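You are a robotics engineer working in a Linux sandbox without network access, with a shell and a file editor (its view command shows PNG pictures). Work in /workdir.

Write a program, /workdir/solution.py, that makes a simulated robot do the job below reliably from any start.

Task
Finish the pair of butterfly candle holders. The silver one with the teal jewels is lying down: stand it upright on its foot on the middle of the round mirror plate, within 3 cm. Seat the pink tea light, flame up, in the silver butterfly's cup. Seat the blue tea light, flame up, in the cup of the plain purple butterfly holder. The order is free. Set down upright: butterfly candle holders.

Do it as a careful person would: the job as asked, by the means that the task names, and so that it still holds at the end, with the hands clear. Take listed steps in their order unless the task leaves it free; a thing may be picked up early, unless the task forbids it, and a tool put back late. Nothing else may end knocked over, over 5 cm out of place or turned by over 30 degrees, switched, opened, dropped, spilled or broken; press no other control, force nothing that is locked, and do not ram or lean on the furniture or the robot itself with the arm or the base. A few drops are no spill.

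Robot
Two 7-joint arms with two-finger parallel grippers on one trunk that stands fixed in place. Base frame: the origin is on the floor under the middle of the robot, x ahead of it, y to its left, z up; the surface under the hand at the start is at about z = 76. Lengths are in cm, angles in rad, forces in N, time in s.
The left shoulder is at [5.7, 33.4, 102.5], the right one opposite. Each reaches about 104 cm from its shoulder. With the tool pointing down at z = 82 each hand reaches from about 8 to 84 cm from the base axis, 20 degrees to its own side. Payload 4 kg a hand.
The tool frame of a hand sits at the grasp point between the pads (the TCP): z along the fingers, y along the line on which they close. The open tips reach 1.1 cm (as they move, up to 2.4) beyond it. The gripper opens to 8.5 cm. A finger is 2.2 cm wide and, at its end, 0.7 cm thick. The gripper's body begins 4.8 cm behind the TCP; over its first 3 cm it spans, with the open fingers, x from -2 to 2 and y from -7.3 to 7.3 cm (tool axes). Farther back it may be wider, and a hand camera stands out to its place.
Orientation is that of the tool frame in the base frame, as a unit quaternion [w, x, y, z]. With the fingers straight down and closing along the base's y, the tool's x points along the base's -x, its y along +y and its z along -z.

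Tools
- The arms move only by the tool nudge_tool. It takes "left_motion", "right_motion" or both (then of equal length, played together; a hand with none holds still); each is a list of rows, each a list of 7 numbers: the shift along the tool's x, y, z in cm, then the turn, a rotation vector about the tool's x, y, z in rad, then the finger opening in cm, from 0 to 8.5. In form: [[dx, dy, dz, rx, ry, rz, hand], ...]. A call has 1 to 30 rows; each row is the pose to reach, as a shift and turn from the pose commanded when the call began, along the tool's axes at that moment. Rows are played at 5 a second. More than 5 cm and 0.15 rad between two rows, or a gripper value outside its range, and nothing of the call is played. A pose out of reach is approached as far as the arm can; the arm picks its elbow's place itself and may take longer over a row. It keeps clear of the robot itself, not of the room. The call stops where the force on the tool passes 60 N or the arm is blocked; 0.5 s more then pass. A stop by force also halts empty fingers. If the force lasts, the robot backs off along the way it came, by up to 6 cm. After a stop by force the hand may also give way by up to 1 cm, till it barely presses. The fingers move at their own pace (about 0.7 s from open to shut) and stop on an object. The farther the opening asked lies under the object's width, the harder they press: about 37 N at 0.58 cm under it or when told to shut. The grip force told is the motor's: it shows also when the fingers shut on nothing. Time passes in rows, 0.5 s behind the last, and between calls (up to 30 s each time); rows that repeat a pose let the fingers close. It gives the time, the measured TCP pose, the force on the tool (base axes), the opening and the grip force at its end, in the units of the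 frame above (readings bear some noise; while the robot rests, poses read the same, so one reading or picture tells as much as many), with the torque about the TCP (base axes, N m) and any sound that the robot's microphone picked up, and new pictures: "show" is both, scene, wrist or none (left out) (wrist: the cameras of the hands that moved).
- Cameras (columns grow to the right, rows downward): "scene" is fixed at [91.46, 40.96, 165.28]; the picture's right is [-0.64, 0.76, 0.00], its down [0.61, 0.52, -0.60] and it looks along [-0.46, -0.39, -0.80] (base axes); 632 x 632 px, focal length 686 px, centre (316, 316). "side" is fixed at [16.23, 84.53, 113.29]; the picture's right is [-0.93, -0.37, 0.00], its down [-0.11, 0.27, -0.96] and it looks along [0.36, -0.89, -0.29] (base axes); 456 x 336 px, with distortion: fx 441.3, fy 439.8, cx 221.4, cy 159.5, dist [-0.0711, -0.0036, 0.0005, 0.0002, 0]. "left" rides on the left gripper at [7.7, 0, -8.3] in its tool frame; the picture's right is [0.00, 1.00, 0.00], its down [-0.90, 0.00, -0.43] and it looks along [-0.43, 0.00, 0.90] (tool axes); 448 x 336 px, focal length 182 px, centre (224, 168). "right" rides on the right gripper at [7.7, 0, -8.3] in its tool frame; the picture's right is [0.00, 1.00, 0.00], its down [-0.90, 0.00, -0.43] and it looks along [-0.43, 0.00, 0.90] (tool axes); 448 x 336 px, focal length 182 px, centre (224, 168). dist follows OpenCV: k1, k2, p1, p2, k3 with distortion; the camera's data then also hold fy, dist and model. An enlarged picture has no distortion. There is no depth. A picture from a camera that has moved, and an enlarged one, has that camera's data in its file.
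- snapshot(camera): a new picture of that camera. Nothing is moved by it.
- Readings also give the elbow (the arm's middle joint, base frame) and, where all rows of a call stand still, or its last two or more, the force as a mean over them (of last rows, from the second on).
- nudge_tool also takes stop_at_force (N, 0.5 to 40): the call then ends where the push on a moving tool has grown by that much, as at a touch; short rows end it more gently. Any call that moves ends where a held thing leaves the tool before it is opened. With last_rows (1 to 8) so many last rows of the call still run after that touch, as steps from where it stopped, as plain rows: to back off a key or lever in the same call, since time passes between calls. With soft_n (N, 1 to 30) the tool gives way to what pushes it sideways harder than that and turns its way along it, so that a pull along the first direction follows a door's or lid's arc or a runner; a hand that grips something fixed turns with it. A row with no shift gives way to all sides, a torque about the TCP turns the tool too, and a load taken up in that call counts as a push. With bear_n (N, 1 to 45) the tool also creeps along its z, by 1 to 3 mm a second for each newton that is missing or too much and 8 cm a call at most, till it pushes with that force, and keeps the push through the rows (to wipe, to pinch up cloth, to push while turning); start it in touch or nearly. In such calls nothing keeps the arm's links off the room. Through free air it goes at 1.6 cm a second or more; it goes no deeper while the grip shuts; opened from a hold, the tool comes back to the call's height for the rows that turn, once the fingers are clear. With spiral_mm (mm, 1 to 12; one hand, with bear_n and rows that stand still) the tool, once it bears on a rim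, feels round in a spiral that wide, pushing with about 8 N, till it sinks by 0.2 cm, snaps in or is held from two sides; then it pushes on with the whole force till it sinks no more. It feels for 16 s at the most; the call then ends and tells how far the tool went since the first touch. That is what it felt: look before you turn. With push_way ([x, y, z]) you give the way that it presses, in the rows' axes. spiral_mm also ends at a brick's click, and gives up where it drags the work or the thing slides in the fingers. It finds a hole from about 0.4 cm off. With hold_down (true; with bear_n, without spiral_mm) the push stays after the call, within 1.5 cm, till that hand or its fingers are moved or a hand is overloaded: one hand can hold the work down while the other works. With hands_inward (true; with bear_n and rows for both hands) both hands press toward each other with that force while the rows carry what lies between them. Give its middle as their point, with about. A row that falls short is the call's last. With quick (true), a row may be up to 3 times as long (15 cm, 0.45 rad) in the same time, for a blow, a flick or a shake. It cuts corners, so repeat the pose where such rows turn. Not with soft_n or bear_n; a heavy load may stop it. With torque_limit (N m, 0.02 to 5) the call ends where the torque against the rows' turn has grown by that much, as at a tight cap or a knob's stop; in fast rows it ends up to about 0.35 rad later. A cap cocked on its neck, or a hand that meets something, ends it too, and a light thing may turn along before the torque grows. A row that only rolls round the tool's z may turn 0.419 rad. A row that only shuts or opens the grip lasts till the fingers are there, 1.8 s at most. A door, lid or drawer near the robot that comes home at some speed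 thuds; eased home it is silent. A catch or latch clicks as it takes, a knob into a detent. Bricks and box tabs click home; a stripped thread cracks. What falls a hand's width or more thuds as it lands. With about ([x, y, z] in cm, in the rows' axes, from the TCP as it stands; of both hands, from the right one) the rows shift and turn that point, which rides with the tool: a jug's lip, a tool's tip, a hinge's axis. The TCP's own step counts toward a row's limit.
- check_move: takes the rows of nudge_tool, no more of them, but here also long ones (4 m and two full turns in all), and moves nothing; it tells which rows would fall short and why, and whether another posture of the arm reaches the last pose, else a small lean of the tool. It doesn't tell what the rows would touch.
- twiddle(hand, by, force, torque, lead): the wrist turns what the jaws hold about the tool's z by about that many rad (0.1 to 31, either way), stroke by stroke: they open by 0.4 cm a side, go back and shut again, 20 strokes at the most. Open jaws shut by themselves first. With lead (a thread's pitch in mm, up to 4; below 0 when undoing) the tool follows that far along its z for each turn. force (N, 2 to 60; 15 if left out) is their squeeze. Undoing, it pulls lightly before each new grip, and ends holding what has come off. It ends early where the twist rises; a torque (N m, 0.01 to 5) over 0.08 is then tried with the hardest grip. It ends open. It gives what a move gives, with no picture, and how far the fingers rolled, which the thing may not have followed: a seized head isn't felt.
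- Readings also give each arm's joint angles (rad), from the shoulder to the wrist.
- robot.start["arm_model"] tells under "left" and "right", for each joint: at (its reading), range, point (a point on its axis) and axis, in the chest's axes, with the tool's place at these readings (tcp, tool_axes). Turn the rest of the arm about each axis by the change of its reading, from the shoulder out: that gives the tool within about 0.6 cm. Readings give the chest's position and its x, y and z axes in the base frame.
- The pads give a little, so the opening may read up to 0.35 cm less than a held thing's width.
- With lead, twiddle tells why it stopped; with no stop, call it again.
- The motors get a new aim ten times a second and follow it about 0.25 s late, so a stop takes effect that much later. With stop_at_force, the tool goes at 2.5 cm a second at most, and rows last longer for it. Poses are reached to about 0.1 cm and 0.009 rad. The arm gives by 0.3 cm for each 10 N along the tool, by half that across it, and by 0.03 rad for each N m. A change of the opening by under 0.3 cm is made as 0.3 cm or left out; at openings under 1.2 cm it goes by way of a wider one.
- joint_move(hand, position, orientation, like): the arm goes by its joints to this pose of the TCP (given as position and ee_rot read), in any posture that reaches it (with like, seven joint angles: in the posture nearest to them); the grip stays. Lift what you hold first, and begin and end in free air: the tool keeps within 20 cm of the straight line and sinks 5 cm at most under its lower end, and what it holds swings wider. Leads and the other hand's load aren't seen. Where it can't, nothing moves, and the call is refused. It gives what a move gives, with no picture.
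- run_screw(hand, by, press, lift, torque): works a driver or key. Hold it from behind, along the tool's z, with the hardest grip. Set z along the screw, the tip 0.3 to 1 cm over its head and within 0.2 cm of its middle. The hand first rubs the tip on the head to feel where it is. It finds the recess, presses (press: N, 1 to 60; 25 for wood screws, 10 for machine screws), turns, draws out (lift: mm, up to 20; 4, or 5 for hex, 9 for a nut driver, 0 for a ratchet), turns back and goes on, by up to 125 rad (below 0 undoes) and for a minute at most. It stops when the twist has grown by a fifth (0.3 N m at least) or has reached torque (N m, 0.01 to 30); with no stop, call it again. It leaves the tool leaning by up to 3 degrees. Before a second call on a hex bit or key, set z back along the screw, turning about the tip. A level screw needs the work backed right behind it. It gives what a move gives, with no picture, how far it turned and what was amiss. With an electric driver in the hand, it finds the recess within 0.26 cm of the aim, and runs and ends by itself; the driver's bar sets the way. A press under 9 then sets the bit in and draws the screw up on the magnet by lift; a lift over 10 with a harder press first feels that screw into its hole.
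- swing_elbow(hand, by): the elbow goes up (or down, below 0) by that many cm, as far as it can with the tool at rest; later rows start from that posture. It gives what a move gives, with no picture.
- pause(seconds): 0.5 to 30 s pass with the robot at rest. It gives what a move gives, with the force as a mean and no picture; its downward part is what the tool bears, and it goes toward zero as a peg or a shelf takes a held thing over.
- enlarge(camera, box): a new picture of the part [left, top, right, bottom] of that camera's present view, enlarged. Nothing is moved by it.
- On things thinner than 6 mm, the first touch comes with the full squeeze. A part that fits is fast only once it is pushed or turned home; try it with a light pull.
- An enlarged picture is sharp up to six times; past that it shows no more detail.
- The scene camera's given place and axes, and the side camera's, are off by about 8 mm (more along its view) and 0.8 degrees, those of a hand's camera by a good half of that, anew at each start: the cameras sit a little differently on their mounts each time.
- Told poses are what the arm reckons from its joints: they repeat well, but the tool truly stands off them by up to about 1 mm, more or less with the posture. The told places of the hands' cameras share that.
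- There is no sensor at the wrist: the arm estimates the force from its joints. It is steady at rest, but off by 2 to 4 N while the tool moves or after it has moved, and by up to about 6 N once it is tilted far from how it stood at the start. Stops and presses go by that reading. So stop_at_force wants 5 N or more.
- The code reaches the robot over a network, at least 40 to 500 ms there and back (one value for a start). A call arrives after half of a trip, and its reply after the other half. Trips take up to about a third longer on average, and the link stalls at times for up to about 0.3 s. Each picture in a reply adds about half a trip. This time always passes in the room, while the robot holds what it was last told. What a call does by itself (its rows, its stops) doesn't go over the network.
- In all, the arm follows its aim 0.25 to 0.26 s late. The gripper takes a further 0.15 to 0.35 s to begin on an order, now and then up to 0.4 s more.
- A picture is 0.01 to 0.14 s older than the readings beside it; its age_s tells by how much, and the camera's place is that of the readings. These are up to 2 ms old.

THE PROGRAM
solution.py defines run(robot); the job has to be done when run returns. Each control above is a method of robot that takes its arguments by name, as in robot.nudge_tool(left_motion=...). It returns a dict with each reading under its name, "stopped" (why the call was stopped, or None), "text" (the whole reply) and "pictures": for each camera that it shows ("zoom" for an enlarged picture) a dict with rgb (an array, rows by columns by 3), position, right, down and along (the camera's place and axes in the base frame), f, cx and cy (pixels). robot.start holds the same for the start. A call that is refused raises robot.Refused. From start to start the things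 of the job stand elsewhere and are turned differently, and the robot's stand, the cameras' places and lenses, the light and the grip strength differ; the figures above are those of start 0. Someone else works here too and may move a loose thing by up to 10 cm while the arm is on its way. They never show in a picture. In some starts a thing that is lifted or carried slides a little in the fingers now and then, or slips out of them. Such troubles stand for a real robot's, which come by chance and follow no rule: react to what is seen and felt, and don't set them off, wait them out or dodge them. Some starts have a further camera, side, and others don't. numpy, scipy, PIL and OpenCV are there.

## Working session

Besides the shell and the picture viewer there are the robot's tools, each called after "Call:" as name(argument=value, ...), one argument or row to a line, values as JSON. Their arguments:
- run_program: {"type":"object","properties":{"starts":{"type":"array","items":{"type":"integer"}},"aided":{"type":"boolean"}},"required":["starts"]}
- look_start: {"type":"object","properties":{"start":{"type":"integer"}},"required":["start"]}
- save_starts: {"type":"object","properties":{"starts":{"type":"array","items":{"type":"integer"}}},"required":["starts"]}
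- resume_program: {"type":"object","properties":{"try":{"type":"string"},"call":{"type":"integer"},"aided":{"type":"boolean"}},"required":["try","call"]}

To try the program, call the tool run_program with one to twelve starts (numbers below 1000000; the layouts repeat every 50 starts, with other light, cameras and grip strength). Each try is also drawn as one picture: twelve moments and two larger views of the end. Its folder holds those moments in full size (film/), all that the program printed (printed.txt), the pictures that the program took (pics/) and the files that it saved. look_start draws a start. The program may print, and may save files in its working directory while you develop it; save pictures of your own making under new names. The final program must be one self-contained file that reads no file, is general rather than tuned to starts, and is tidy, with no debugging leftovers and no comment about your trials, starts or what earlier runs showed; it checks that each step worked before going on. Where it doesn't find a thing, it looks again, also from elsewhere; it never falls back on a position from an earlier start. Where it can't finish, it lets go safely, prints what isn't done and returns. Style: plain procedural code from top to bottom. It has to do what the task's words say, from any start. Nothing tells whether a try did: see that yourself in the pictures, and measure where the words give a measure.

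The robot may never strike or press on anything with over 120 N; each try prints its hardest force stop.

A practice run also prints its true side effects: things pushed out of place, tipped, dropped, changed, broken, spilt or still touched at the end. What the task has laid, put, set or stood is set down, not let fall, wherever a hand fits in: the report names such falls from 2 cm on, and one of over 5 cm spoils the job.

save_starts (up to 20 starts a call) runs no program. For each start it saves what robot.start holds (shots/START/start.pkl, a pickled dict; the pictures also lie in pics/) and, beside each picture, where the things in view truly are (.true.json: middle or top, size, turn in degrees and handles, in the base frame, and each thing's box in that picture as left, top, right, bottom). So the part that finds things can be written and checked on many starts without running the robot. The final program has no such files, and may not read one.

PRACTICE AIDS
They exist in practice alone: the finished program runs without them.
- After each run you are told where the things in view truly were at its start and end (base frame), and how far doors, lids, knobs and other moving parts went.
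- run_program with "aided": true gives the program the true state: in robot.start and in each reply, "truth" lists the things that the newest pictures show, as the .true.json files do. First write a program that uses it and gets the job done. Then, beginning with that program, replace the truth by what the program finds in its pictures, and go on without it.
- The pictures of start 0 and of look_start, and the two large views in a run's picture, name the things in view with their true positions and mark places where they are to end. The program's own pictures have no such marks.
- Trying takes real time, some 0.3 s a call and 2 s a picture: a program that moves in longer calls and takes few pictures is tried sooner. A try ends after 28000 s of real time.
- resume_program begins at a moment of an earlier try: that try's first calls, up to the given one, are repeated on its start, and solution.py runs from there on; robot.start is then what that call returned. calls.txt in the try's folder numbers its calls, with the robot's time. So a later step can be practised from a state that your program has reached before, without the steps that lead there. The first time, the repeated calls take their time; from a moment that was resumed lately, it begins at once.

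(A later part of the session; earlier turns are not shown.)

```bash
cd /workdir && ls -la . dev && wc -l dev/*.py && cat dev/build.sh && cat dev/p1_base.py dev/p2_motion.py
```

```text
.:
total 104
drwxr-xr-x  8 agent agent  4096 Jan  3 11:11 .
drwxr-xr-x 22 root  root   4096 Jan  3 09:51 ..
drwxr-xr-x  2 agent agent  4096 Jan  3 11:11 __pycache__
drwxr-xr-x  2 agent agent  4096 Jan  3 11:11 dev
drwxr-xr-x  2 agent agent  4096 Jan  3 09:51 pics
drwxr-xr-x 14 agent agent  4096 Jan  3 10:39 runs
drwxr-xr-x 52 agent agent  4096 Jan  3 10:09 shots
-rw-r--r--  1 agent agent 70106 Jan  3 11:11 solution.py
drwxr-xr-x  3 agent agent  4096 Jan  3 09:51 start0

dev:
total 42316
drwxr-xr-x 2 agent agent     4096 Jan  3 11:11 .
drwxr-xr-x 8 agent agent     4096 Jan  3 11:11 ..
-rw-r--r-- 1 agent agent  1424650 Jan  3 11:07 a.png
-rw-r--r-- 1 agent agent     2032 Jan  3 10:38 aid.py
-rw-r--r-- 1 agent agent  1908884 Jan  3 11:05 b.png
-rwxr-xr-x 1 agent agent      225 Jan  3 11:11 build.sh
-rw-r--r-- 1 agent agent     1202 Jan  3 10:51 c1.py
-rw-r--r-- 1 agent agent     5605 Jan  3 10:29 exp.py
-rw-r--r-- 1 agent agent      402 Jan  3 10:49 f1.py
-rw-r--r-- 1 agent agent      825 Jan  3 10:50 f2.py
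-rw-r--r-- 1 agent agent     5881 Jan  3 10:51 f3.pkl
-rw-r--r-- 1 agent agent     3693 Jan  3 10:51 f3.py
-rw-r--r-- 1 agent agent      624 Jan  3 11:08 h1.py
-rw-r--r-- 1 agent agent     3863 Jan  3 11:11 harness.py
-rw-r--r-- 1 agent agent 36131631 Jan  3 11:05 jew.pkl
-rw-r--r-- 1 agent agent     1758 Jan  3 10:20 k1.py
-rw-r--r-- 1 agent agent     1111 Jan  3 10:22 k2.py
-rw-r--r-- 1 agent agent      814 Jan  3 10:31 k3.py
-rw-r--r-- 1 agent agent      815 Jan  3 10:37 k4.py
-rw-r--r-- 1 agent agent      708 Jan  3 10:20 kin.py
-rw-r--r-- 1 agent agent      536 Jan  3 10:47 lg.py
-rw-r--r-- 1 agent agent     3125 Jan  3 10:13 lib.py
-rw-r--r-- 1 agent agent      764 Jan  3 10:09 list.py
-rw-r--r-- 1 agent agent      637 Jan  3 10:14 m1.py
-rw-r--r-- 1 agent agent      276 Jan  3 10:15 m2.pkl
-rw-r--r-- 1 agent agent     2871 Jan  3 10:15 m2.py
-rw-r--r-- 1 agent agent     2233 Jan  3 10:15 m3.py
-rw-r--r-- 1 agent agent     2126 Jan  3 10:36 o1.txt
-rw-r--r-- 1 agent agent     2195 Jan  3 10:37 o2.txt
-rw-r--r-- 1 agent agent     4113 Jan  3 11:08 off.py
-rw-r--r-- 1 agent agent     5425 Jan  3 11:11 p1_base.py
-rw-r--r-- 1 agent agent    12624 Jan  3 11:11 p2_motion.py
-rw-r--r-- 1 agent agent    11364 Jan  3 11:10 p3_plan.py
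-rw-r--r-- 1 agent agent    15373 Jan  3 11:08 p4_vision.py
-rw-r--r-- 1 agent agent     8992 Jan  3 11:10 p5_find.py
-rw-r--r-- 1 agent agent    12465 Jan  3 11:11 p6_task.py
-rw-r--r-- 1 agent agent      322 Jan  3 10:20 pics.py
-rw-r--r-- 1 agent agent      413 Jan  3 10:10 sheet.py
-rw-r--r-- 1 agent agent      849 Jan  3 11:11 t1.py
-rw-r--r-- 1 agent agent      562 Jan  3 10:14 tile.py
-rw-r--r-- 1 agent agent      511 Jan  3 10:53 v1.py
-rw-r--r-- 1 agent agent      644 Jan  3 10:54 v2.py
-rw-r--r-- 1 agent agent      475 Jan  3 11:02 v3.py
-rw-r--r-- 1 agent agent      295 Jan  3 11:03 v4.py
-rw-r--r-- 1 agent agent     1208 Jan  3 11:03 v5.py
-rw-r--r-- 1 agent agent     1815 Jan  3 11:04 v6.py
-rw-r--r-- 1 agent agent     1418 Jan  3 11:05 v7.py
-rw-r--r-- 1 agent agent     2246 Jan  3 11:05 v8.py
-rw-r--r-- 1 agent agent      708 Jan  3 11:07 v9.py
-rw-r--r-- 1 agent agent  3600362 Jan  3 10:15 wing.pkl
    30 dev/aid.py
    18 dev/c1.py
    84 dev/exp.py
     9 dev/f1.py
    15 dev/f2.py
    63 dev/f3.py
    10 dev/h1.py
    59 dev/harness.py
    27 dev/k1.py
    16 dev/k2.py
    15 dev/k3.py
    10 dev/k4.py
    13 dev/kin.py
    11 dev/lg.py
    56 dev/lib.py
    14 dev/list.py
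    13 dev/m1.py
    49 dev/m2.py
    38 dev/m3.py
    63 dev/off.py
   154 dev/p1_base.py
   254 dev/p2_motion.py
   228 dev/p3_plan.py
   278 dev/p4_vision.py
   171 dev/p5_find.py
   290 dev/p6_task.py
     6 dev/pics.py
    11 dev/sheet.py
    10 dev/t1.py
     8 dev/tile.py
     8 dev/v1.py
     9 dev/v2.py
     6 dev/v3.py
     6 dev/v4.py
    21 dev/v5.py
    25 dev/v6.py
    20 dev/v7.py
    28 dev/v8.py
    11 dev/v9.py
  2157 total
#!/bin/bash
cd /workdir/dev
if [ "$1" = final ]; then cat p[1-6]_*.py | grep -v '# DEBUG' > ../solution.py; else cat p[1-6]_*.py harness.py $1 > ../solution.py; fi
python3 -m py_compile ../solution.py && wc -l ../solution.py
"""Stand the silver butterfly holder on the mirror plate and seat both tea lights.

Lengths are in cm and angles in rad.  A pose is a pair (position, rotation matrix).
A holder's frame has its origin under the middle of the foot, x along the wings,
y from the wings toward the cup and z up.
"""
from types import SimpleNamespace

import cv2
import numpy as np
from scipy import ndimage
from scipy.optimize import least_squares
from scipy.spatial import cKDTree
from scipy.spatial.transform import Rotation

HANDS = ("left", "right")
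HOLDERS, LIGHTS = ("purple", "silver"), ("blue", "pink")
LABELS = {"purple": "purple holder", "silver": "silver holder", "blue": "blue tea light", "pink": "pink tea light",
          "mirror": "mirror plate"}
UP = np.array([0.0, 0.0, 1.0])
TABLE_Z = 76.0
OPEN = 8.5

# Shapes of the things.
MIRROR_RADIUS, MIRROR_HEIGHT = 6.35, 0.3
LIGHT_RADIUS, LIGHT_HEIGHT, FLAME_HEIGHT = 1.895, 1.715, 3.68
FOOT_RADIUS = 4.23
CUP_Y, CUP_RADIUS, CUP_FLOOR, CUP_RIM = 0.8, 2.055, 0.35, 1.73
WING_HINGE_Y, WING_FOLD = -3.07, 0.412
WING_OUTLINE = np.array([
    (0, 0.4), (0, 5.8), (0.45, 5.4), (1, 6.3), (2, 7.5), (3, 8.55), (4, 9.45), (5, 10.05), (6, 10.45),
    (6.9, 10.68), (6.95, 10.5), (6.4, 9.8), (6.22, 9.1), (6.2, 8), (6.05, 7), (5.85, 6), (5.1, 4.85),
    (4.3, 4.4), (3.65, 4.05), (3.95, 3.5), (4.05, 2.7), (3.85, 1.95), (4.35, 1.7), (4.58, 1.15),
    (4.4, 0.6), (3.9, 0.25), (3.3, 0.4), (3, 0.85), (2.2, 0.45), (1.3, 0.35)])
WING_JEWELS = np.array([
    (0.97, 6.06), (1.4, 6.53), (1.8, 7.01), (2.25, 7.5), (2.63, 7.97), (3.09, 8.44), (3.54, 8.87), (3.97, 9.25),
    (4.51, 9.6), (5.04, 9.83), (5.57, 10.09), (6.11, 10.29), (6.67, 10.5), (5.76, 8.82), (5.31, 8.47),
    (4.78, 8.16), (4.27, 7.87), (5.61, 6.81), (5.08, 6.6), (4.53, 6.36), (3.95, 6.24)])

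S = SimpleNamespace()  # the robot, its newest readings and what has been found


class Setback(Exception):
    """A step did not work out; the caller looks again and retries."""


# ---------------------------------------------------------------- geometry

def unit(v):
    return v / np.linalg.norm(v, axis=-1, keepdims=True)


def turn(axis, angle):
    return Rotation.from_euler(axis, angle).as_matrix()


def rotvec(R):
    return Rotation.from_matrix(R).as_rotvec()


def rotmat(w):
    return Rotation.from_rotvec(w).as_matrix()


def compose(a, b):
    return a[0] + a[1] @ b[0], a[1] @ b[1]


def invert(a):
    return -a[1].T @ a[0], a[1].T


def apply(pose, points):
    return np.asarray(points, float) @ pose[1].T + pose[0]


def shifted(pose, shift):
    return pose[0] + shift, pose[1]


def backed(pose, distance):
    """The tool pose drawn back along the fingers."""
    return pose[0] - distance * pose[1][:, 2], pose[1]


def tool_rotation(heading, lean):
    """Fingers down, their tips swung by `lean` toward `heading`, the camera's side."""
    return turn("z", heading) @ turn("y", -lean) @ np.diag([1.0, -1.0, -1.0])


def between(a, b, count):
    """`count` evenly spaced poses after a, the last one being b."""
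    share = np.arange(1, count + 1)[:, None] / count
    return list(zip(a[0] + share * (b[0] - a[0]), a[1] @ rotmat(share * rotvec(a[1].T @ b[1]))))


def steps_along(start, waypoints, step, swing):
    poses = []
    for goal in waypoints:
        count = max(np.linalg.norm(goal[0] - start[0]) / step, np.linalg.norm(rotvec(start[1].T @ goal[1])) / swing, 1)
        poses += between(start, goal, int(np.ceil(count)))
        start = goal
    return poses


def circle(radius, centre=(0, 0, 0), count=48, start=0.0, end=2 * np.pi):
    angle = start + (end - start) * (np.arange(count) + 0.5) / count
    return np.column_stack([radius * np.cos(angle), radius * np.sin(angle), 0 * angle]) + centre


def on_wing(flat, side, behind=0.0):
    """Points (out from the body, up) of a wing, in the holder's frame."""
    out, up = np.asarray(flat, float).T
    c, s = np.cos(WING_FOLD), np.sin(WING_FOLD)
    return np.column_stack([side * (out * c + behind * s), WING_HINGE_Y + out * s - behind * c, up])


def holder_cloud():
    """Points that cover a holder's surface."""
    grid = np.mgrid[0:7:0.8, 0.5:11:0.8].reshape(2, -1).T
    outline = WING_OUTLINE.astype(np.float32)
    flat = np.vstack([WING_OUTLINE, [p for p in grid if cv2.pointPolygonTest(outline, tuple(p), False) > 0]])
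    feelers = [(side * x, -3.1, z) for side in (1, -1) for x, z in ((0.2, 7), (0.5, 8.5), (1.4, 9.6), (2.2, 8.9))]
    return np.vstack([on_wing(flat, 1), on_wing(flat, -1), feelers, circle(FOOT_RADIUS, count=28),
                      circle(CUP_RADIUS, (0, CUP_Y, CUP_RIM), 14)])


HOLDER_CLOUD = holder_cloud()
LIGHT_CLOUD = np.vstack([circle(LIGHT_RADIUS, count=12), circle(LIGHT_RADIUS, (0, 0, LIGHT_HEIGHT), 12),
                         [(0, 0, FLAME_HEIGHT)]])

JEWELS = np.vstack([on_wing(WING_JEWELS, 1, 0.08), on_wing(WING_JEWELS, -1, 0.08),
                    [(0, -3.26, 0.7 + 0.559 * i) for i in range(10)]])


def cloud_of(name):
    return HOLDER_CLOUD if name in HOLDERS else LIGHT_CLOUD


def middle_of(name, pose):
    return apply(pose, (0, -1.3, 4.8) if name in HOLDERS else (0, 0, 1.2) if name in LIGHTS else (0, 0, 0))


def heading_of(v):
    return np.arctan2(v[1], v[0])


def tilt_of(pose):
    return np.arccos(np.clip(pose[1][2, 2], -1, 1))


def cup_of(holder):
    """The middle of the floor of the cup of a holder at this pose."""
    return apply(holder, (0, CUP_Y, CUP_FLOOR))

# ---------------------------------------------------------------- kinematics and clearance

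# Balls (x, y, z, radius) that cover the hand, in the tool frame; the fingers are added by opening.
HAND_BALLS = np.array(
    [(0, 0, z, 4.3) for z in (-26, -21, -16.5, -12.5)]
    + [(8.2, 0, -9.6, 2.0), (5, 0, -11.3, 1.2), (-4.3, 0, -9.8, 2.3)]
    + [(x, side * y, z, r) for side in (1, -1) for x, y, z, r in
       ((5.5, 2.5, -15.5, 2.8), (0, 1.8, -7, 2.5), (0, 5.6, -7.3, 1.8))])
# Boxes (low corner, high corner) of the trunk: its beam, its pole and the two arm mounts.
TRUNK_BOXES = np.array([[(-7, -48, 60), (17, 48, 74)], [(-10, -4, 74), (-1, 4, 200)],
                        [(1, 28, 74), (11, 38, 107)], [(1, -38, 74), (11, -28, 107)]], float)
# Boxes to keep out of, from the table's near right corner: the glue gun, its stick, the lamp, the trays and jars.
TABLE_BOXES = np.array([[(30, 43.1, 0), (37, 48.1, 13)], [(37, 43.8, 0), (46, 50.3, 13)],
                        [(26.5, 43.8, 10.5), (31, 46.3, 12)], [(33.5, 29.8, 38.5), (90, 48.8, 43)],
                        [(25, 8, 0), (50, 36, 2.5)], [(52, 0, 0), (90, 160, 16)]], float)


def forward(hand, q):
    """TCP, tool rotation, joint places and joint axes for an array of postures."""
    model = S.robot.start["arm_model"][hand]
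    chest = np.array(S.robot.start["chest position"])
    R, t = np.tile(np.eye(3), (len(q), 1, 1)), np.zeros((len(q), 3))
    places, axes = [], []
    for i in range(7):
        axis, point = unit(np.array(model["axis"][i])), chest + model["point"][i]
        places.append(R @ point + t)
        axes.append(R @ axis)
        K, angle = np.cross(np.eye(3), axis), (q[:, i] - model["at"][i])[:, None, None]
        R = R @ (np.eye(3) + np.sin(angle) * K + (1 - np.cos(angle)) * (K @ K))
        t = places[-1] - R @ point
    return R @ (chest + model["tcp"]) + t, R @ np.transpose(model["tool_axes"]), np.stack(places, 1), np.stack(axes, 1)


def joint_range(hand):
    return np.transpose(S.robot.start["arm_model"][hand]["range"])


def step_toward(hand, q, p, R, damping):
    """One least-motion step of the postures q toward the poses (p, R), and how far off they were."""
    tcp, tool, places, axes = forward(hand, q)
    error = np.hstack([(p - tcp) / 50, rotvec(R @ tool.transpose(0, 2, 1))])
    J = np.concatenate([np.cross(axes, tcp[:, None] - places) / 50, axes], 2)
    move = (J @ np.linalg.solve(J.transpose(0, 2, 1) @ J + damping * np.eye(6), error[..., None]))[..., 0]
    move /= np.maximum(1, np.abs(move).max(1, keepdims=True) / 0.6)
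    return np.clip(q + move, *joint_range(hand)), np.linalg.norm(error, axis=1)


def finger_balls(gap):
    half = gap / 2
    return np.array([(0, side * y, z, r) for side in (1, -1) for y, z, r in
                     ((0.3 * gap + 3.9, -4, 1.7), (half + 1, -2, 1.5), (half + 0.5, 0.3, 1.1))])


def arm_balls(hand, q, gap, load=None):
    """Centres and radii of balls that cover the arm, the hand and the points `load` in the tool frame."""
    tcp, tool, places, _ = forward(hand, q)
    upper = places[:, 1, None] + np.linspace(0.4, 1, 5)[:, None] * (places[:, 3, None] - places[:, 1, None])
    fore = places[:, 3, None] + np.linspace(0.2, 1, 5)[:, None] * (places[:, 5, None] - places[:, 3, None])
    local = np.vstack([HAND_BALLS, finger_balls(gap)])
    if load is not None:
        local = np.vstack([local, np.column_stack([load, np.full(len(load), 0.2)])])
    centres = np.concatenate([upper, fore, tcp[:, None] + local[:, :3] @ tool.transpose(0, 2, 1)], 1)
    return centres, np.r_[[5.5] * 4, 6.5, [5.2] * 5, local[:, 3]]


def box_distance(points, box):
    outside = np.maximum(box[0] - points, points - box[1])
    return np.linalg.norm(np.maximum(outside, 0), axis=-1) + np.minimum(outside.max(-1), 0)


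def thing_points(ignore):
    clouds = [apply(pose, cloud_of(name)) for name, pose in S.things.items() if name not in ("mirror", *ignore)]
    return np.vstack(clouds + [np.zeros((1, 3))])


def comfort(hand, q, gap, ignore=(), load=None):
    """For each posture: 1 where it is well clear of everything and of the joints' ends, below 0 where it collides."""
    centres, radii = arm_balls(hand, q, gap, load)
    other = HANDS[hand == "left"]
    other_centres, other_radii = arm_balls(other, S.planned.get(other, joints(other))[None], OPEN)
    bulk = 10 + len(HAND_BALLS)
    room = np.where(centres[:, :bulk, 0] > S.corner[0] - 8, centres[:, :bulk, 2] - TABLE_Z - radii[:bulk], 9)
    gaps = [room[:, :10] / 6, room[:, 10:] / 2, (centres[:, bulk:, 2] - TABLE_Z) / 0.2 + 1]
    gaps += [(box_distance(centres, S.corner + box) - radii) / 2.5 for box in TABLE_BOXES]
    gaps += [(box_distance(centres[:, 4:], box) - radii[4:]) / 5 for box in TRUNK_BOXES]
    gaps.append((cKDTree(thing_points(ignore)).query(centres, distance_upper_bound=14)[0] - radii)
                / np.where(np.arange(len(radii)) < 10, 5, 2.5))
    gaps.append((cKDTree(other_centres[0]).query(centres)[0] - other_radii.max() - radii) / 6)
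    own = np.linalg.norm(centres[:, :4, None] - centres[:, None, 10:bulk], axis=-1).min(1)
    gaps.append((own - 5.5 - radii[10:bulk]) / 4)
    low, high = joint_range(hand)
    gaps.append(np.minimum(q - low, high - q) / 0.25)
    return np.minimum(np.hstack(gaps).min(1), 1)


def postures_for(hand, pose, count=60):
    """Distinct postures that reach the pose."""
    q = np.random.default_rng(0).uniform(*joint_range(hand), (count, 7)) * (0.5, 0.5, 0.7, 1, 0.7, 1, 1)
    q[:, 1] = np.abs(q[:, 1])
    q[0] = joints(hand)
    for damping in [0.02] * 14 + [1e-4] * 8:
        q, error = step_toward(hand, q, *pose, damping)
    q = q[error < 0.005]
    return q[np.unique(np.round(q / 0.35), axis=0, return_index=True)[1]]


def follow(hand, q, poses):
    """The postures that the arm passes from each q along the poses, and whether it keeps up with ease."""
    path, ease = [], np.ones(len(q))
    for pose in poses:
        last = q
        for _ in range(3):
            q, error = step_toward(hand, q, *pose, 1e-4)
        ease = np.minimum(ease, np.minimum(2.5 - np.abs(q - last).max(1) / 0.25, 2 - error / 0.01))
        path.append(q)
        if ease.max() < 0:
            break
    return np.stack(path, 1), np.maximum(ease, -1)


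def rate(hand, q, start, legs):
    """Worst comfort from each posture q at `start` along legs of (waypoints, opening, ignore, load); end postures."""
    score = np.ones(len(q))
    for waypoints, gap, ignore, load in legs:
        if not (score > 0).any():
            break
        path, ease = follow(hand, q, [start] + steps_along(start, waypoints, 3.0, 0.15))
        score = np.minimum(score, ease)
        alive = score > 0
        if alive.any():
            clear = comfort(hand, path[alive].reshape(-1, 7), gap, ignore, load)
            score[alive] = np.minimum(score[alive], clear.reshape(alive.sum(), -1).min(1))
        q, start = path[:, -1], waypoints[-1]
    return score, q


def best_posture(hand, start, legs):
    """The posture at `start` from which the legs are best driven; None if there is none."""
    q = postures_for(hand, start)
    score = rate(hand, q, start, legs)[0]
    if score.max(initial=-9) < 0.1:
        return None
    return q[np.argmax(np.minimum(score, 0.6) - 0.05 * np.linalg.norm(q - joints(hand), axis=1))]


# ---------------------------------------------------------------- motion

def joints(hand):
    return np.array(S.reading[hand + "_joint angles"], float)


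def tool_pose(hand, reading=None):
    reading = reading or S.reading
    w, x, y, z = reading[hand + "_ee_rot"]
    return np.array(reading[hand + "_position"], float), Rotation.from_quat([x, y, z, w]).as_matrix()


def note_reading(hand, reading, aim):
    """Keep the readings and the pose that the hand was last told; return why it stopped, if it did."""
    S.reading = reading
    actual = tool_pose(hand)
    reached = np.linalg.norm(actual[0] - aim[0]) < 0.4 and np.linalg.norm(rotvec(actual[1].T @ aim[1])) < 0.03
    S.aim[hand] = aim if reached and not reading["stopped"] else actual
    return reading["stopped"]


def move(hand, waypoints, gap=None, step=3.0, swing=0.1, **options):
    """Drive the tool along straight lines through the waypoints; return why it stopped, if it did."""
    if gap is not None:
        S.gap[hand] = gap
    poses = steps_along(S.aim[hand], waypoints, step, swing)
    for first in range(0, len(poses), 30):
        chunk, back = poses[first:first + 30], invert(S.aim[hand])
        local = [compose(back, pose) for pose in chunk]
        rows = [np.r_[p, rotvec(R), S.gap[hand]].tolist() for p, R in local]
        try:
            stopped = note_reading(hand, S.robot.nudge_tool(**{hand + "_motion": rows}, **options), chunk[-1])
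        except S.robot.Refused as refusal:
            return str(refusal)
        if stopped:
            return stopped
        if np.linalg.norm(S.aim[hand][0] - chunk[-1][0]) > 1.5:
            return "out of reach"
    return None


def glide(hand, waypoints, **options):
    """A move that has to get through."""
    stopped = move(hand, waypoints, **options)
    if stopped:
        raise Setback(f"the {hand} arm stopped: {stopped}")


def set_fingers(hand, gap):
    """Open or shut the fingers where the tool stands; return their opening."""
    move(hand, [S.aim[hand]] * 3, gap)
    return S.reading[hand + "_finger_gap"]


def joint_route(hand, goal, ignore=(), load=None):
    """Postures on a clear way from the present one to the goal, by one or two stops; None if none is found."""
    start, share = joints(hand), np.linspace(0, 1, 13)[1:, None]

    def legs(a, b):
        """The postures between pairs of ends, each leg's least comfort, and its liking."""
        a, b = np.broadcast_arrays(a, b)
        ways = a[:, None] + share * (b - a)[:, None]
        clear = comfort(hand, ways.reshape(-1, 7), S.gap[hand], ignore, load).reshape(len(ways), -1)
        tcp = forward(hand, ways.reshape(-1, 7))[0].reshape(len(ways), -1, 3)
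        length = np.linalg.norm(np.diff(tcp, axis=1), axis=2).sum(1)
        return ways, clear.min(1), -0.5 * (1 - clear.mean(1)) - 0.002 * length - 0.05 * np.linalg.norm(b - a, axis=1)

    needed = min(0.25, comfort(hand, np.array([start, goal]), S.gap[hand], ignore, load).min() - 0.05)
    spread = S.rng.normal(size=(200, 7)) * S.rng.uniform(0.05, 0.7, (200, 1))
    stops = start + S.rng.uniform(0, 1, (200, 1)) * (goal - start) + spread
    stops = np.vstack([(start + goal) / 2, np.clip(stops, *(joint_range(hand) + [[0.3], [-0.3]]))])
    (out, out_clear, out_liking), (home, home_clear, home_liking) = legs(start, stops), legs(stops, goal)
    clear = np.minimum(out_clear, home_clear)
    best = np.argmax(clear + out_liking + home_liking - 9 * (clear < needed))
    if clear[best] >= needed:
        return np.vstack([start, out[best], home[best]])
    first, last = (np.argsort(-np.minimum(c, needed) - 0.01 * S.rng.random(len(c)))[:20] for c in (out_clear, home_clear))
    first, last = np.repeat(first, 20), np.tile(last, 20)
    middle, clear, liking = legs(stops[first], stops[last])
    clear = np.minimum(clear, np.minimum(out_clear[first], home_clear[last]))
    best = np.argmax(clear + liking + out_liking[first] + home_liking[last] - 9 * (clear < needed))
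    return np.vstack([start, out[first[best]], middle[best], home[last[best]]]) if clear[best] >= needed else None


def travel(hand, route, pose):
    """Take the arm by its joints through the postures of the route, the last of which has the tool at `pose`."""
    tcp, tool, _, _ = forward(hand, route)
    at = 0
    while at < len(route) - 1:
        to = at + 1
        while to < len(route) - 1:
            line = np.linspace(route[at], route[to + 1], to + 2 - at)
            chord = np.linspace(tcp[at], tcp[to + 1], to + 2 - at)
            if (np.abs(line - route[at:to + 2]).max() > 0.05 or np.abs(route[to + 1] - route[at]).max() > 2.0
                    or np.linalg.norm(chord - tcp[at:to + 2], axis=1).max() > 4.0):
                break
            to += 1
        aim = pose if to == len(route) - 1 else (tcp[to], tool[to])
        x, y, z, w = Rotation.from_matrix(aim[1]).as_quat().tolist()
        try:
            reading = S.robot.joint_move(hand=hand, position=aim[0].tolist(), orientation=[w, x, y, z],
                                         like=route[to].tolist())
        except S.robot.Refused as refusal:
            raise Setback(f"the {hand} arm cannot travel: {refusal}") from None
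        if note_reading(hand, reading, aim):
            raise Setback(f"the {hand} arm stopped: {reading['stopped']}")
        at = to
```

```bash
cd /workdir && cat dev/p3_plan.py dev/p6_task.py
```

```text
# ---------------------------------------------------------------- planning a transfer

EASY, TIGHT = 0.55, 0.2  # scores of a plan that is taken at once, and of the worst that is taken at all
LIGHT_LEAN = 0.21        # the hand leans this far off the wings while it seats a light
LOOK_HEIGHT = 5.5        # a light this far over its seat leaves the cup in view


def wing_grip(dip):
    """The tool in a holder's frame, from behind across the hind wings, pointing down by `dip`; and the width held."""
    return backed((np.array([0, -1.43, 3.1]), tool_rotation(np.pi / 2, np.pi / 2 - dip)), 0.3), 7.37


def cup_grip(heading, lean):
    """The tool in a holder's frame, the finger tips round the cup; and the width held."""
    return backed((np.array([0, CUP_Y, 1.4]), tool_rotation(heading, lean)), 1.8), 4.25


def light_grip(heading, lean):
    """The tool in a light's frame, the finger tips round the upper part of its body; and the width held."""
    return backed((np.array([0, 0, 0.9 + 0.1 * abs(lean)]), tool_rotation(heading, lean)), 2.2), 3.72


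def new_job(name, hand, grip, goal, cost, into=None):
    """A transfer of the thing to the pose `goal`.  After setbacks the costs are stirred, to try other ways."""
    riders = [light for light in LIGHTS if name in HOLDERS and seated(light, name)]
    return SimpleNamespace(name=name, hand=hand, grip=grip[0], held=invert(grip[0]), width=grip[1], goal=goal, into=into,
                           opening=min(grip[1] + 2.3, OPEN), release=min(grip[1] + 1.3, OPEN), carried=[name] + riders,
                           cost=cost + S.rng.uniform(0, 0.1 * S.setbacks))


def seated(light, holder):
    if light not in S.things or holder not in S.things:
        return False
    pose = compose(invert(S.things[holder]), S.things[light])
    return np.hypot(pose[0][0], pose[0][1] - CUP_Y) < 0.7 and pose[0][2] < CUP_FLOOR + 0.5 and tilt_of(pose) < 0.15


def approach(job, share):
    """The tool on its way in to the grip: at the grip for a share of 0, hovering before it for 1."""
    pick = compose(S.things[job.name], job.grip)
    return backed(pick, 9.0 * share) if job.name in HOLDERS else shifted(pick, 8.0 * share * UP)


def pick_legs(job):
    return [([approach(job, 0), shifted(approach(job, 0), 3.0 * UP)], job.opening, job.carried, None)]


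def put_pose(job):
    return compose(job.goal, invert(job.held))


def put_hover(job):
    return shifted(put_pose(job), (LOOK_HEIGHT if job.into else 3.0) * UP)


def way_out(job, put):
    """Waypoints that take the open hand clear of what it has set down."""
    if job.name in HOLDERS:
        return [backed(put, 5.0), shifted(backed(put, 6.0), 7.0 * UP)]
    return [shifted(put, 11.0 * UP)]


def put_legs(job):
    return [([put_pose(job)] + way_out(job, put_pose(job)), job.release, job.carried + [job.into], None)]


def load_of(job):
    return apply(job.held, cloud_of(job.name)[::2])


def sweep(start, end, corners, height, long_way):
    """Waypoints at one height past the corners, the hand turning evenly with its closing line kept level."""
    line = np.array([start[0], *corners, end[0]])
    line[:, 2] = height
    way = np.r_[0, np.cumsum(np.linalg.norm(np.diff(line, axis=0), axis=1) + 0.01)]
    spin = (heading_of(end[1][:, 1]) - heading_of(start[1][:, 1]) + np.pi) % (2 * np.pi) - np.pi
    pitch = rotvec(start[1].T @ turn("z", -spin) @ end[1])
    spin -= long_way * 2 * np.pi * np.sign(spin)
    shares = np.unique(np.round(np.r_[way / way[-1], np.linspace(0, 1, 7)], 3))
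    return [(np.array([np.interp(s * way[-1], way, c) for c in line.T]),
             turn("z", s * spin) @ start[1] @ rotmat(s * pitch)) for s in shares]


def carry_routes(job, start):
    """Ways from `start` to the hover over the goal, as (cost, legs): low and short ones first."""
    load, hover = load_of(job), put_hover(job)
    level = put_pose(job)[0][2] - job.goal[0][2] + TABLE_Z
    ends = [(0.0, hover)]
    if job.into:
        ends = [(0.0, shifted(hover, 7.0 * S.things[job.into][1][:, 1])), (2.2, shifted(hover, 7.0 * UP))]
    routes = []
    for end_cost, end in ends:
        aside = unit(np.cross(end[0] - start[0], UP) + 1e-6)
        for rise in (5.3, 8.5, 16.0) if job.name in HOLDERS else (2.0, 5.5, 13.0):
            for bend in (0, 12, -12):
                for long_way in (0, 1):
                    corners = [(start[0] + end[0]) / 2 + bend * aside] if bend else []
                    way = sweep(start, end, corners, level + rise, long_way) + [end]
                    legs = [(way, job.width, job.carried, load), ([hover], job.width, job.carried + [job.into], load)]
                    routes.append((end_cost + 0.4 * rise + 0.06 * abs(bend) + 1.0 * long_way, legs))
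    return sorted(routes, key=lambda route: route[0])


def hand_clearance(start, legs):
    """A quick test, without the arm: the least gap between the hand with its load and the loose things."""
    waypoints, gap, ignore, load = legs[0]
    balls = np.vstack([HAND_BALLS, finger_balls(gap), np.column_stack([load, np.full(len(load), 0.2)])])
    centres = np.array([apply(pose, balls[:, :3]) for pose in steps_along(start, waypoints, 3.0, 0.15)])
    return (cKDTree(thing_points(ignore)).query(centres, distance_upper_bound=9)[0] - balls[:, 3]).min()


def best_route(job, q, start, tries, enough):
    """The best way from any of the postures q at `start` to the end of the job: its score, each q's, and its legs."""
    best = (-9, None, None)
    for _, legs in carry_routes(job, start):
        if hand_clearance(start, legs) < 0.6:
            continue
        score = rate(job.hand, q, start, legs + put_legs(job))[0]
        if score.max() > best[0] + 0.05:
            best = (score.max(), score, legs)
        tries -= 1
        if tries == 0 or best[0] > enough:
            break
    return best


def with_other_parked(hand):
    other = HANDS[hand == "left"]
    S.planned = {other: S.parked[other]}


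def choose(jobs):
    """The best of the jobs, with the posture to begin it in; None if none can be done."""
    known = {}

    def rated(hand, start, legs):
        key = (hand, np.round(start[0], 2).tobytes(), np.round(start[1], 2).tobytes())
        if key not in known:
            with_other_parked(hand)
            q = postures_for(hand, start)
            known[key] = (q, *rate(hand, q, start, legs))
        return known[key]

    for job in jobs:
        job.score = rated(job.hand, approach(job, 1), pick_legs(job))[1].max(initial=-9)
        if job.score > TIGHT:
            job.score = min(job.score, rated(job.hand, put_hover(job), put_legs(job))[1].max(initial=-9))
    jobs = sorted((job for job in jobs if job.score > TIGHT), key=lambda job: job.cost - min(job.score, 0.8))
    best, best_liking = None, -np.inf
    for job in jobs[:14]:
        if min(job.score, 0.8) - job.cost < best_liking:
            break
        with_other_parked(job.hand)
        q, pick_score, lifted = rated(job.hand, approach(job, 1), pick_legs(job))
        good = pick_score > max(TIGHT, min(job.score, EASY) - 0.1)
        score, scores, _ = best_route(job, lifted[good], pick_legs(job)[0][0][-1], 20, min(EASY, job.score - 0.1))
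        scores = np.minimum(scores, pick_score[good]) if score > TIGHT else pick_score[good] - 1
        liking = min(max(scores.max(), job.score - 0.6), 0.8) - job.cost
        if liking > best_liking:
            best, best_liking = job, liking
            job.posture = q[good][np.argmax(scores - 0.02 * np.linalg.norm(q[good] - joints(job.hand), axis=1))]
            job.chain = score  # DEBUG
    S.planned = {}
    return best


def seat_pose(holder, heading=0.0):
    """Where a light sits in the holder, turned so that a grip from `heading` comes from the cup's open side."""
    return compose(holder, (np.array([0, CUP_Y, CUP_FLOOR]), turn("z", np.pi / 2 - heading)))


def seating_score(hand, holder):
    """How well the hand could seat a light in a holder standing at this pose."""
    job = new_job("pink", hand, light_grip(0, -LIGHT_LEAN), seat_pose(holder), 0, "silver")
    with_other_parked(hand)
    return rate(hand, postures_for(hand, put_hover(job), 30), put_hover(job), put_legs(job))[0].max(initial=-9)


def plan_standing():
    """A job that takes the silver holder to the middle of the mirror, facing so that its cup can be served."""
    grips = [(wing_grip(np.radians(26)), 0.0), (wing_grip(np.radians(32)), 0.3)]
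    if S.things["silver"][1][2, 1] > 0.5:
        up = S.things["silver"][1][2]
        grips = [(cup_grip(heading_of(-up), lean), 0.0) for lean in (0.75, 0.9)]
    jobs = []
    for yaw in np.radians(np.arange(0, 360, 15)):
        goal = (S.things["mirror"][0] + MIRROR_HEIGHT * UP, turn("z", yaw))
        serving = 1.5 * (0.8 - np.clip(max(seating_score(hand, goal) for hand in HANDS), 0, 0.8))
        jobs += [new_job("silver", hand, grip, goal, cost + serving) for hand in HANDS for grip, cost in grips]
    return choose(jobs)


def plan_seating(light, holder):
    """A job that takes the standing light straight to the holder's cup."""
    if tilt_of(S.things[light]) > 0.3:
        return None
    styles = ((0, -LIGHT_LEAN, 0.0), (0, -0.16, 0.3), (np.pi, LIGHT_LEAN, 0.45), (np.pi, 0.16, 0.6))
    return choose([new_job(light, hand, light_grip(heading + side, lean), seat_pose(S.things[holder], heading), cost, holder)
                   for hand in HANDS for heading in np.radians(np.arange(0, 360, 30)) for side, lean, cost in styles])


def free_spots(job_name, count):
    """Places on the free strip of the table that both arms reach, those farthest from other things first."""
    spots = np.array([(S.corner[0] + x, y, TABLE_Z) for x in (9, 13, 17, 21) for y in range(-18, 19, 3)], float)
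    mirror = apply(S.things["mirror"], circle(MIRROR_RADIUS, count=16)) if "mirror" in S.things else np.zeros((1, 3))
    room = cKDTree(np.vstack([thing_points([job_name]), mirror])).query(spots)[0] - (3 if job_name in HOLDERS else 0)
    liking = np.minimum(room, 10) - 0.15 * np.abs(spots[:, 1]) - 0.15 * np.maximum(spots[:, 0] - 55, 0)
    return spots[[i for i in np.argsort(-liking) if room[i] > 3][:count]]


def plan_moving(light):
    """A job that sets the light down where both arms can take it, turning it up by as much as one grip allows."""
    pose = S.things[light]
    grips = [(light_grip(heading, lean), 0.3 * abs(lean)) for heading in np.radians(np.arange(0, 360, 60)) for lean in (0, -0.4)]
    if tilt_of(pose) > 0.3:
        pose = pose[0], turn("z", heading_of(pose[1][:, 2])) @ turn("y", tilt_of(pose))
        grips = [(light_grip(heading, side * lean), abs(lean - tilt_of(pose) / 2)) for heading, side in ((0, 1), (np.pi, -1))
                 for lean in np.round(min(tilt_of(pose), 1.6) / 2 + np.array([-0.15, 0, 0.15]), 2)]
        if tilt_of(pose) > 1.9:
            grips = [(light_grip(heading, side * lean), 0) for heading, side in ((0, 1), (np.pi, -1)) for lean in (1.75, 1.95)]
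        S.things[light] = pose
    up = LIGHT_RESTS[int(tilt_of(pose) > 1.9)]
    return choose([new_job(light, hand, grip, resting(light, up, heading_of(pose[1][:, 1]) - np.pi / 2 + spin, spot),
                           cost + 0.03 * rank + 0.05 * abs(spin))
                   for hand in HANDS for rank, spot in enumerate(free_spots(light, 4))
                   for grip, cost in grips for spin in (0.0, 1.0, -1.0)])


# ---------------------------------------------------------------- the steps

# Places (x, y to the hand's own side, z, turn of the camera toward that side, lean) from which the hands look round.
LOOKOUTS = ((52, 27, 122, 0.0, -0.1), (48, 17, 112, 0.5, 0.0), (56, 40, 110, -0.7, 0.1), (58, 20, 108, -0.3, 0.25))
PARKING = (30, 58, 108, -0.8, 0.0)
# Where to try next, in cm across the table, when a light meets the rim of a cup.
RIM_SEARCH = ((0, 0), (0, 0), (0.12, 0), (-0.12, 0), (0, 0.12), (0, -0.12), (0.15, 0.15), (-0.15, -0.15),
              (0.15, -0.15), (-0.15, 0.15))


def station(hand, place):
    """The tool's pose at a lookout or at the parking place, and the postures for it, the best first."""
    x, y, z, spin, lean = place
    side = 1 if hand == "left" else -1
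    pose = np.array([x, side * y, z], float), tool_rotation(np.pi + side * spin, lean)
    q = postures_for(hand, pose, 100)
    return pose, q[np.argsort(0.15 * np.linalg.norm(q - joints(hand), axis=1) - comfort(hand, q, OPEN))]


def go_to(hand, place):
    """Take the empty hand to a lookout or to its parking place; it rises first if it finds no way."""
    for _ in range(3):
        pose, postures = station(hand, place)
        if np.linalg.norm(pose[0] - S.aim[hand][0]) < 1:
            return
        for q in postures[:3]:
            route = joint_route(hand, q)
            if route is not None:
                return travel(hand, route, pose)
        glide(hand, [shifted(S.aim[hand], 7 * UP)], stop_at_force=15)
    raise Setback(f"the {hand} arm finds no clear way")


def prepare(robot):
    S.robot, S.reading, S.rng = robot, robot.start, np.random.default_rng(0)
    S.things, S.cameras, S.planned, S.held, S.setbacks = {}, {}, {}, None, 0
    S.corner, S.table_found = np.array([38.0, -80.0, TABLE_Z]), False
    S.gap = {hand: OPEN for hand in HANDS}
    S.aim = {hand: tool_pose(hand) for hand in HANDS}
    S.parked = {hand: station(hand, PARKING)[1][0] for hand in HANDS}
    for hand in HANDS:
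        calibrate(hand, robot.start)


def survey():
    """Find all five things, from further lookouts if need be; forget those that are nowhere to be seen."""
    missing = ["mirror", *HOLDERS, *LIGHTS]
    in_cups = [(light, holder) for light in LIGHTS for holder in HOLDERS if seated(light, holder)]
    for lookout in LOOKOUTS:
        for hand in sorted(HANDS, key=lambda hand: S.aim[hand][0][2]):
            go_to(hand, lookout)
        S.robot.pause(seconds=0.5)
        views = [snapshot(hand) for hand in HANDS]
        S.table_found = S.table_found or find_table(views[1])
        missing = [name for name in missing if not find(name, views)]
        hidden = [light for light, holder in in_cups if holder not in missing and seated(light, holder)]
        missing = [name for name in missing if name not in hidden]
        if S.table_found and not missing:
            return
    for name in missing:
        S.things.pop(name, None)


def steady_view(hand, place, radius):
    """A close look once the arm has come to rest; later moves start from where the tool then truly stands."""
    S.reading = S.robot.pause(seconds=0.5)
    view = close_up(hand, place, radius)
    S.aim[hand] = view.tool
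    return view


def confirm(view, name, reach):
    """Correct the pose of a thing that should lie within `reach` of where it was last seen."""
    pose, share = track(view, name, reach)
    if share < SURE[name]:
        raise Setback(f"the {LABELS[name]} is not where it was")
    S.things[name] = pose


def check_hold(job):
    if abs(S.reading[job.hand + "_finger_gap"] - job.width) > (0.9 if job.name in HOLDERS else 0.4):
        raise Setback(f"the {LABELS[job.name]} is not held right")


def measure_hold(job, view):
    """See how the thing lies between the fingers now."""
    check_hold(job)
    pose, axes = compose(view.tool, job.held), view.tool[1]
    shape, scale = shape_of(job.name), pixels_per_cm(view, view.tool[0])
    shifts = shifts_within(1.2, 0.08)[:, [0, 2, 1]] @ axes.T
    turned = [twisted(pose, np.r_[0, 0, 0, angle * axes[:, 1]], view.tool[0]) for angle in np.arange(-4, 5) * 0.1]
    fits = [fit(view, job.name, shape, rough, freedom_of([0.2, 0.05, 0.2], [0.02, 0.06, 0.02], axes), 0.25 * scale, view.tool[0])
            for rough in [pose] + likely_poses(view, job.name, shape, turned, shifts, 1 + 0.05 * scale, 3)]
    pose, share = max(fits, key=lambda found: found[1])
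    if share > SURE[job.name]:
        job.held = compose(invert(view.tool), pose)
    S.things[job.name] = compose(view.tool, job.held)


def pick_up(job):
    """Close in on the thing in stages, looking again at each, then grip it and lift it a little."""
    hand, name = job.hand, job.name
    set_fingers(hand, job.opening)
    route = joint_route(hand, job.posture)
    if route is None:
        raise Setback(f"the {hand} arm finds no clear way")
    travel(hand, route, approach(job, 1))
    planned, radius = S.things[name], 7.5 if name in HOLDERS else 3.5
    for share, onward in ((1, 0.45), (0.45, 0), (0, 0)):
        confirm(steady_view(hand, middle_of(name, S.things[name]), radius), name, 1.5)
        if np.linalg.norm(rotvec(planned[1].T @ S.things[name][1])) > 0.3 or any(seated(name, holder) for holder in HOLDERS):
            raise Setback(f"the {LABELS[name]} lies otherwise than it seemed")
        if share == 0 and np.linalg.norm(approach(job, 0)[0] - S.aim[hand][0]) > 0.6:
            raise Setback(f"the {LABELS[name]} has shifted")
        glide(hand, [approach(job, share), approach(job, onward)], step=0.6, stop_at_force=8)
    set_fingers(hand, 0)
    check_hold(job)
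    S.held = name
    glide(hand, [shifted(S.aim[hand], (3 if name in HOLDERS else 2) * UP)], step=1.0)
    check_hold(job)


def carry(job):
    """Take the held thing to the hover over its goal: low along straight lines, or else by the joints."""
    hand = job.hand
    score, _, legs = best_route(job, joints(hand)[None], S.aim[hand], 36, min(EASY, job.score - 0.1))
    if score < TIGHT / 2:
        glide(hand, [shifted(S.aim[hand], 5 * UP)])
        above = shifted(put_hover(job), 6 * UP)
        q = best_posture(hand, above, put_legs(job))
        route = None if q is None else joint_route(hand, q, job.carried, load_of(job))
        if route is None:
            raise Setback(f"no clear way to carry the {LABELS[job.name]}")
        travel(hand, route, above)
        legs = [([put_hover(job)],)]
    for leg in legs:
        check_hold(job)
        glide(hand, leg[0])
    check_hold(job)


def let_go(job):
    """Open the fingers, draw the hand clear and see how the thing has come to rest."""
    S.things[job.name] = compose(tool_pose(job.hand), job.held)
    set_fingers(job.hand, job.release)
    S.held = None
    S.things[job.name] = nearest_rest(job.name, S.things[job.name])
    glide(job.hand, way_out(job, S.aim[job.hand]), step=1.5)
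    view = steady_view(job.hand, middle_of(job.name, S.things[job.name]), 8.0 if job.name in HOLDERS else 4.6)
    if job.into:
        confirm(view, job.into, 0.6)
    confirm(view, job.name, 1.5)


def set_down(job):
    """Lower the held thing till it touches, and let go."""
    hand = job.hand
    measure_hold(job, steady_view(hand, middle_of(job.name, compose(S.aim[hand], job.held)), 9.0 if job.name in HOLDERS else 3.2))
    glide(hand, [put_hover(job), shifted(put_pose(job), 1.0 * UP)], step=0.6, stop_at_force=8)
    move(hand, [shifted(put_pose(job), -1.0 * UP)], step=0.2, stop_at_force=5)
    check_hold(job)
    let_go(job)


def aim_at_cup(job, view, reach):
    """Fit the cup and the held light in one picture; the goal puts the light's bottom in the cup as the hand holds it."""
    confirm(view, job.into, reach)
    measure_hold(job, view)
    job.goal = cup_of(S.things[job.into]), job.attitude @ job.held[1]
    if tilt_of(job.goal) > 0.16 or apply(put_pose(job), (0, 0, 2.2))[2] - job.goal[0][2] < 0.5:
        raise Setback(f"the {LABELS[job.name]} has slid in the fingers")


def seat(job):
    """Lower the held light into the cup, feeling for the rim, and let go once it is inside."""
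    hand = job.hand
    job.attitude = put_pose(job)[1]
    aim_at_cup(job, steady_view(hand, cup_of(S.things[job.into]) + 3.2 * UP, 6.0), 1.5)
    glide(hand, [put_hover(job)])
    for miss in RIM_SEARCH:
        glide(hand, [shifted(put_pose(job), 2.2 * UP)], step=0.6)
        aim_at_cup(job, steady_view(hand, cup_of(S.things[job.into]) + 1.8 * UP, 4.4), 0.4)
        put = shifted(put_pose(job), np.r_[miss, 0])
        glide(hand, [shifted(put, 2.2 * UP), shifted(put, 1.8 * UP)], step=0.2)
        move(hand, [shifted(put, 0.65 * UP)], step=0.15, stop_at_force=5)
        check_hold(job)
        if tool_pose(hand)[0][2] - put[0][2] < max(1.08 - tilt_of(job.goal), 0.9):
            return let_go(job)
    raise Setback(f"the {LABELS[job.name]} does not go into the cup")


def set_aside(job):
    """Stand the held thing on a free part of the table, so that the step can be begun afresh."""
    hand = job.hand
    glide(hand, [shifted(S.aim[hand], 4 * UP)], stop_at_force=15)
    pose, job.into, job.score = compose(S.aim[hand], job.held), None, 0.5
    upright = rotmat(np.cross(pose[1][:, 2], UP) / np.sinc(tilt_of(pose) / np.pi)) @ pose[1]
    choices = []
    for spot in free_spots(job.name, 5):
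        for spin in (0, 0.8, -0.8):
            job.goal = spot, turn("z", spin) @ upright
            choices.append((min(best_route(job, joints(hand)[None], S.aim[hand], 8, 0.4)[0], 0.4) - 0.01 * len(choices), job.goal))
    if not choices:
        raise Setback("there is no free place on the table")
    job.goal = max(choices, key=lambda choice: choice[0])[1]
    carry(job)
    set_down(job)


def recover(job):
    """After a setback: put down what is still held, and take the open hand clear."""
    hand = job.hand
    S.reading = S.robot.pause(seconds=1.0)
    if S.held and S.reading[hand + "_finger_gap"] > 1.0:
        try:
            return set_aside(job)
        except Setback as setback:
            print("Could not set it aside:", setback)
    if S.held:
        S.things[job.name] = nearest_rest(job.name, compose(tool_pose(hand), job.held))
        if S.reading[hand + "_finger_gap"] > 1.0:
            drop = compose(S.aim[hand], job.held)[0][2] - S.things[job.name][0][2]
            move(hand, [shifted(S.aim[hand], -(drop + 1) * UP)], step=0.5, stop_at_force=6)
        S.held = None
    set_fingers(hand, max(job.release, S.gap[hand]))
    if S.aim[hand][0][2] < TABLE_Z + 18:
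        move(hand, way_out(job, S.aim[hand]), step=1.5, stop_at_force=15)


def standing_on_mirror():
    return ("silver" in S.things and "mirror" in S.things and tilt_of(S.things["silver"]) < 0.1
            and np.linalg.norm((S.things["silver"][0] - S.things["mirror"][0])[:2]) < 1.6)


def undone():
    """The things that are not yet where they belong."""
    done = {"blue": seated("blue", "purple"), "silver": standing_on_mirror(), "pink": seated("pink", "silver")}
    return [name for name in done if not done[name]]


def next_job():
    for name in undone():
        target = {"blue": "purple", "silver": "mirror", "pink": "silver"}[name]
        if name not in S.things or target not in S.things or tilt_of(S.things[target]) > 0.1:
            continue
        if name == "silver":
            job = plan_standing()
        else:
            job = plan_seating(name, target) or plan_moving(name)
        if job:
            return job
    return None


def transfer(job):
    go_to(HANDS[job.hand == "left"], PARKING)
    try:
        pick_up(job)
        carry(job)
        if job.into:
            seat(job)
        else:
            set_down(job)
    except Setback:
        recover(job)
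        raise


def run(robot):
    prepare(robot)
    for rounds_left in range(16, -1, -1):
        try:
            survey()
            if not undone() or rounds_left == 0:
                break
            job = next_job() if S.table_found else None
            if job is None:
                raise Setback("nothing can be done with what is in view")
            transfer(job)
        except Setback as setback:
            print("Setback:", setback)
            S.setbacks += 1
            if S.setbacks > 10:
                break
    for name in undone():
        print(f"Not done: the {LABELS[name]} is not in its place.")
    if not undone():
        print("Done: the silver holder stands on the mirror and both tea lights are seated.")
```

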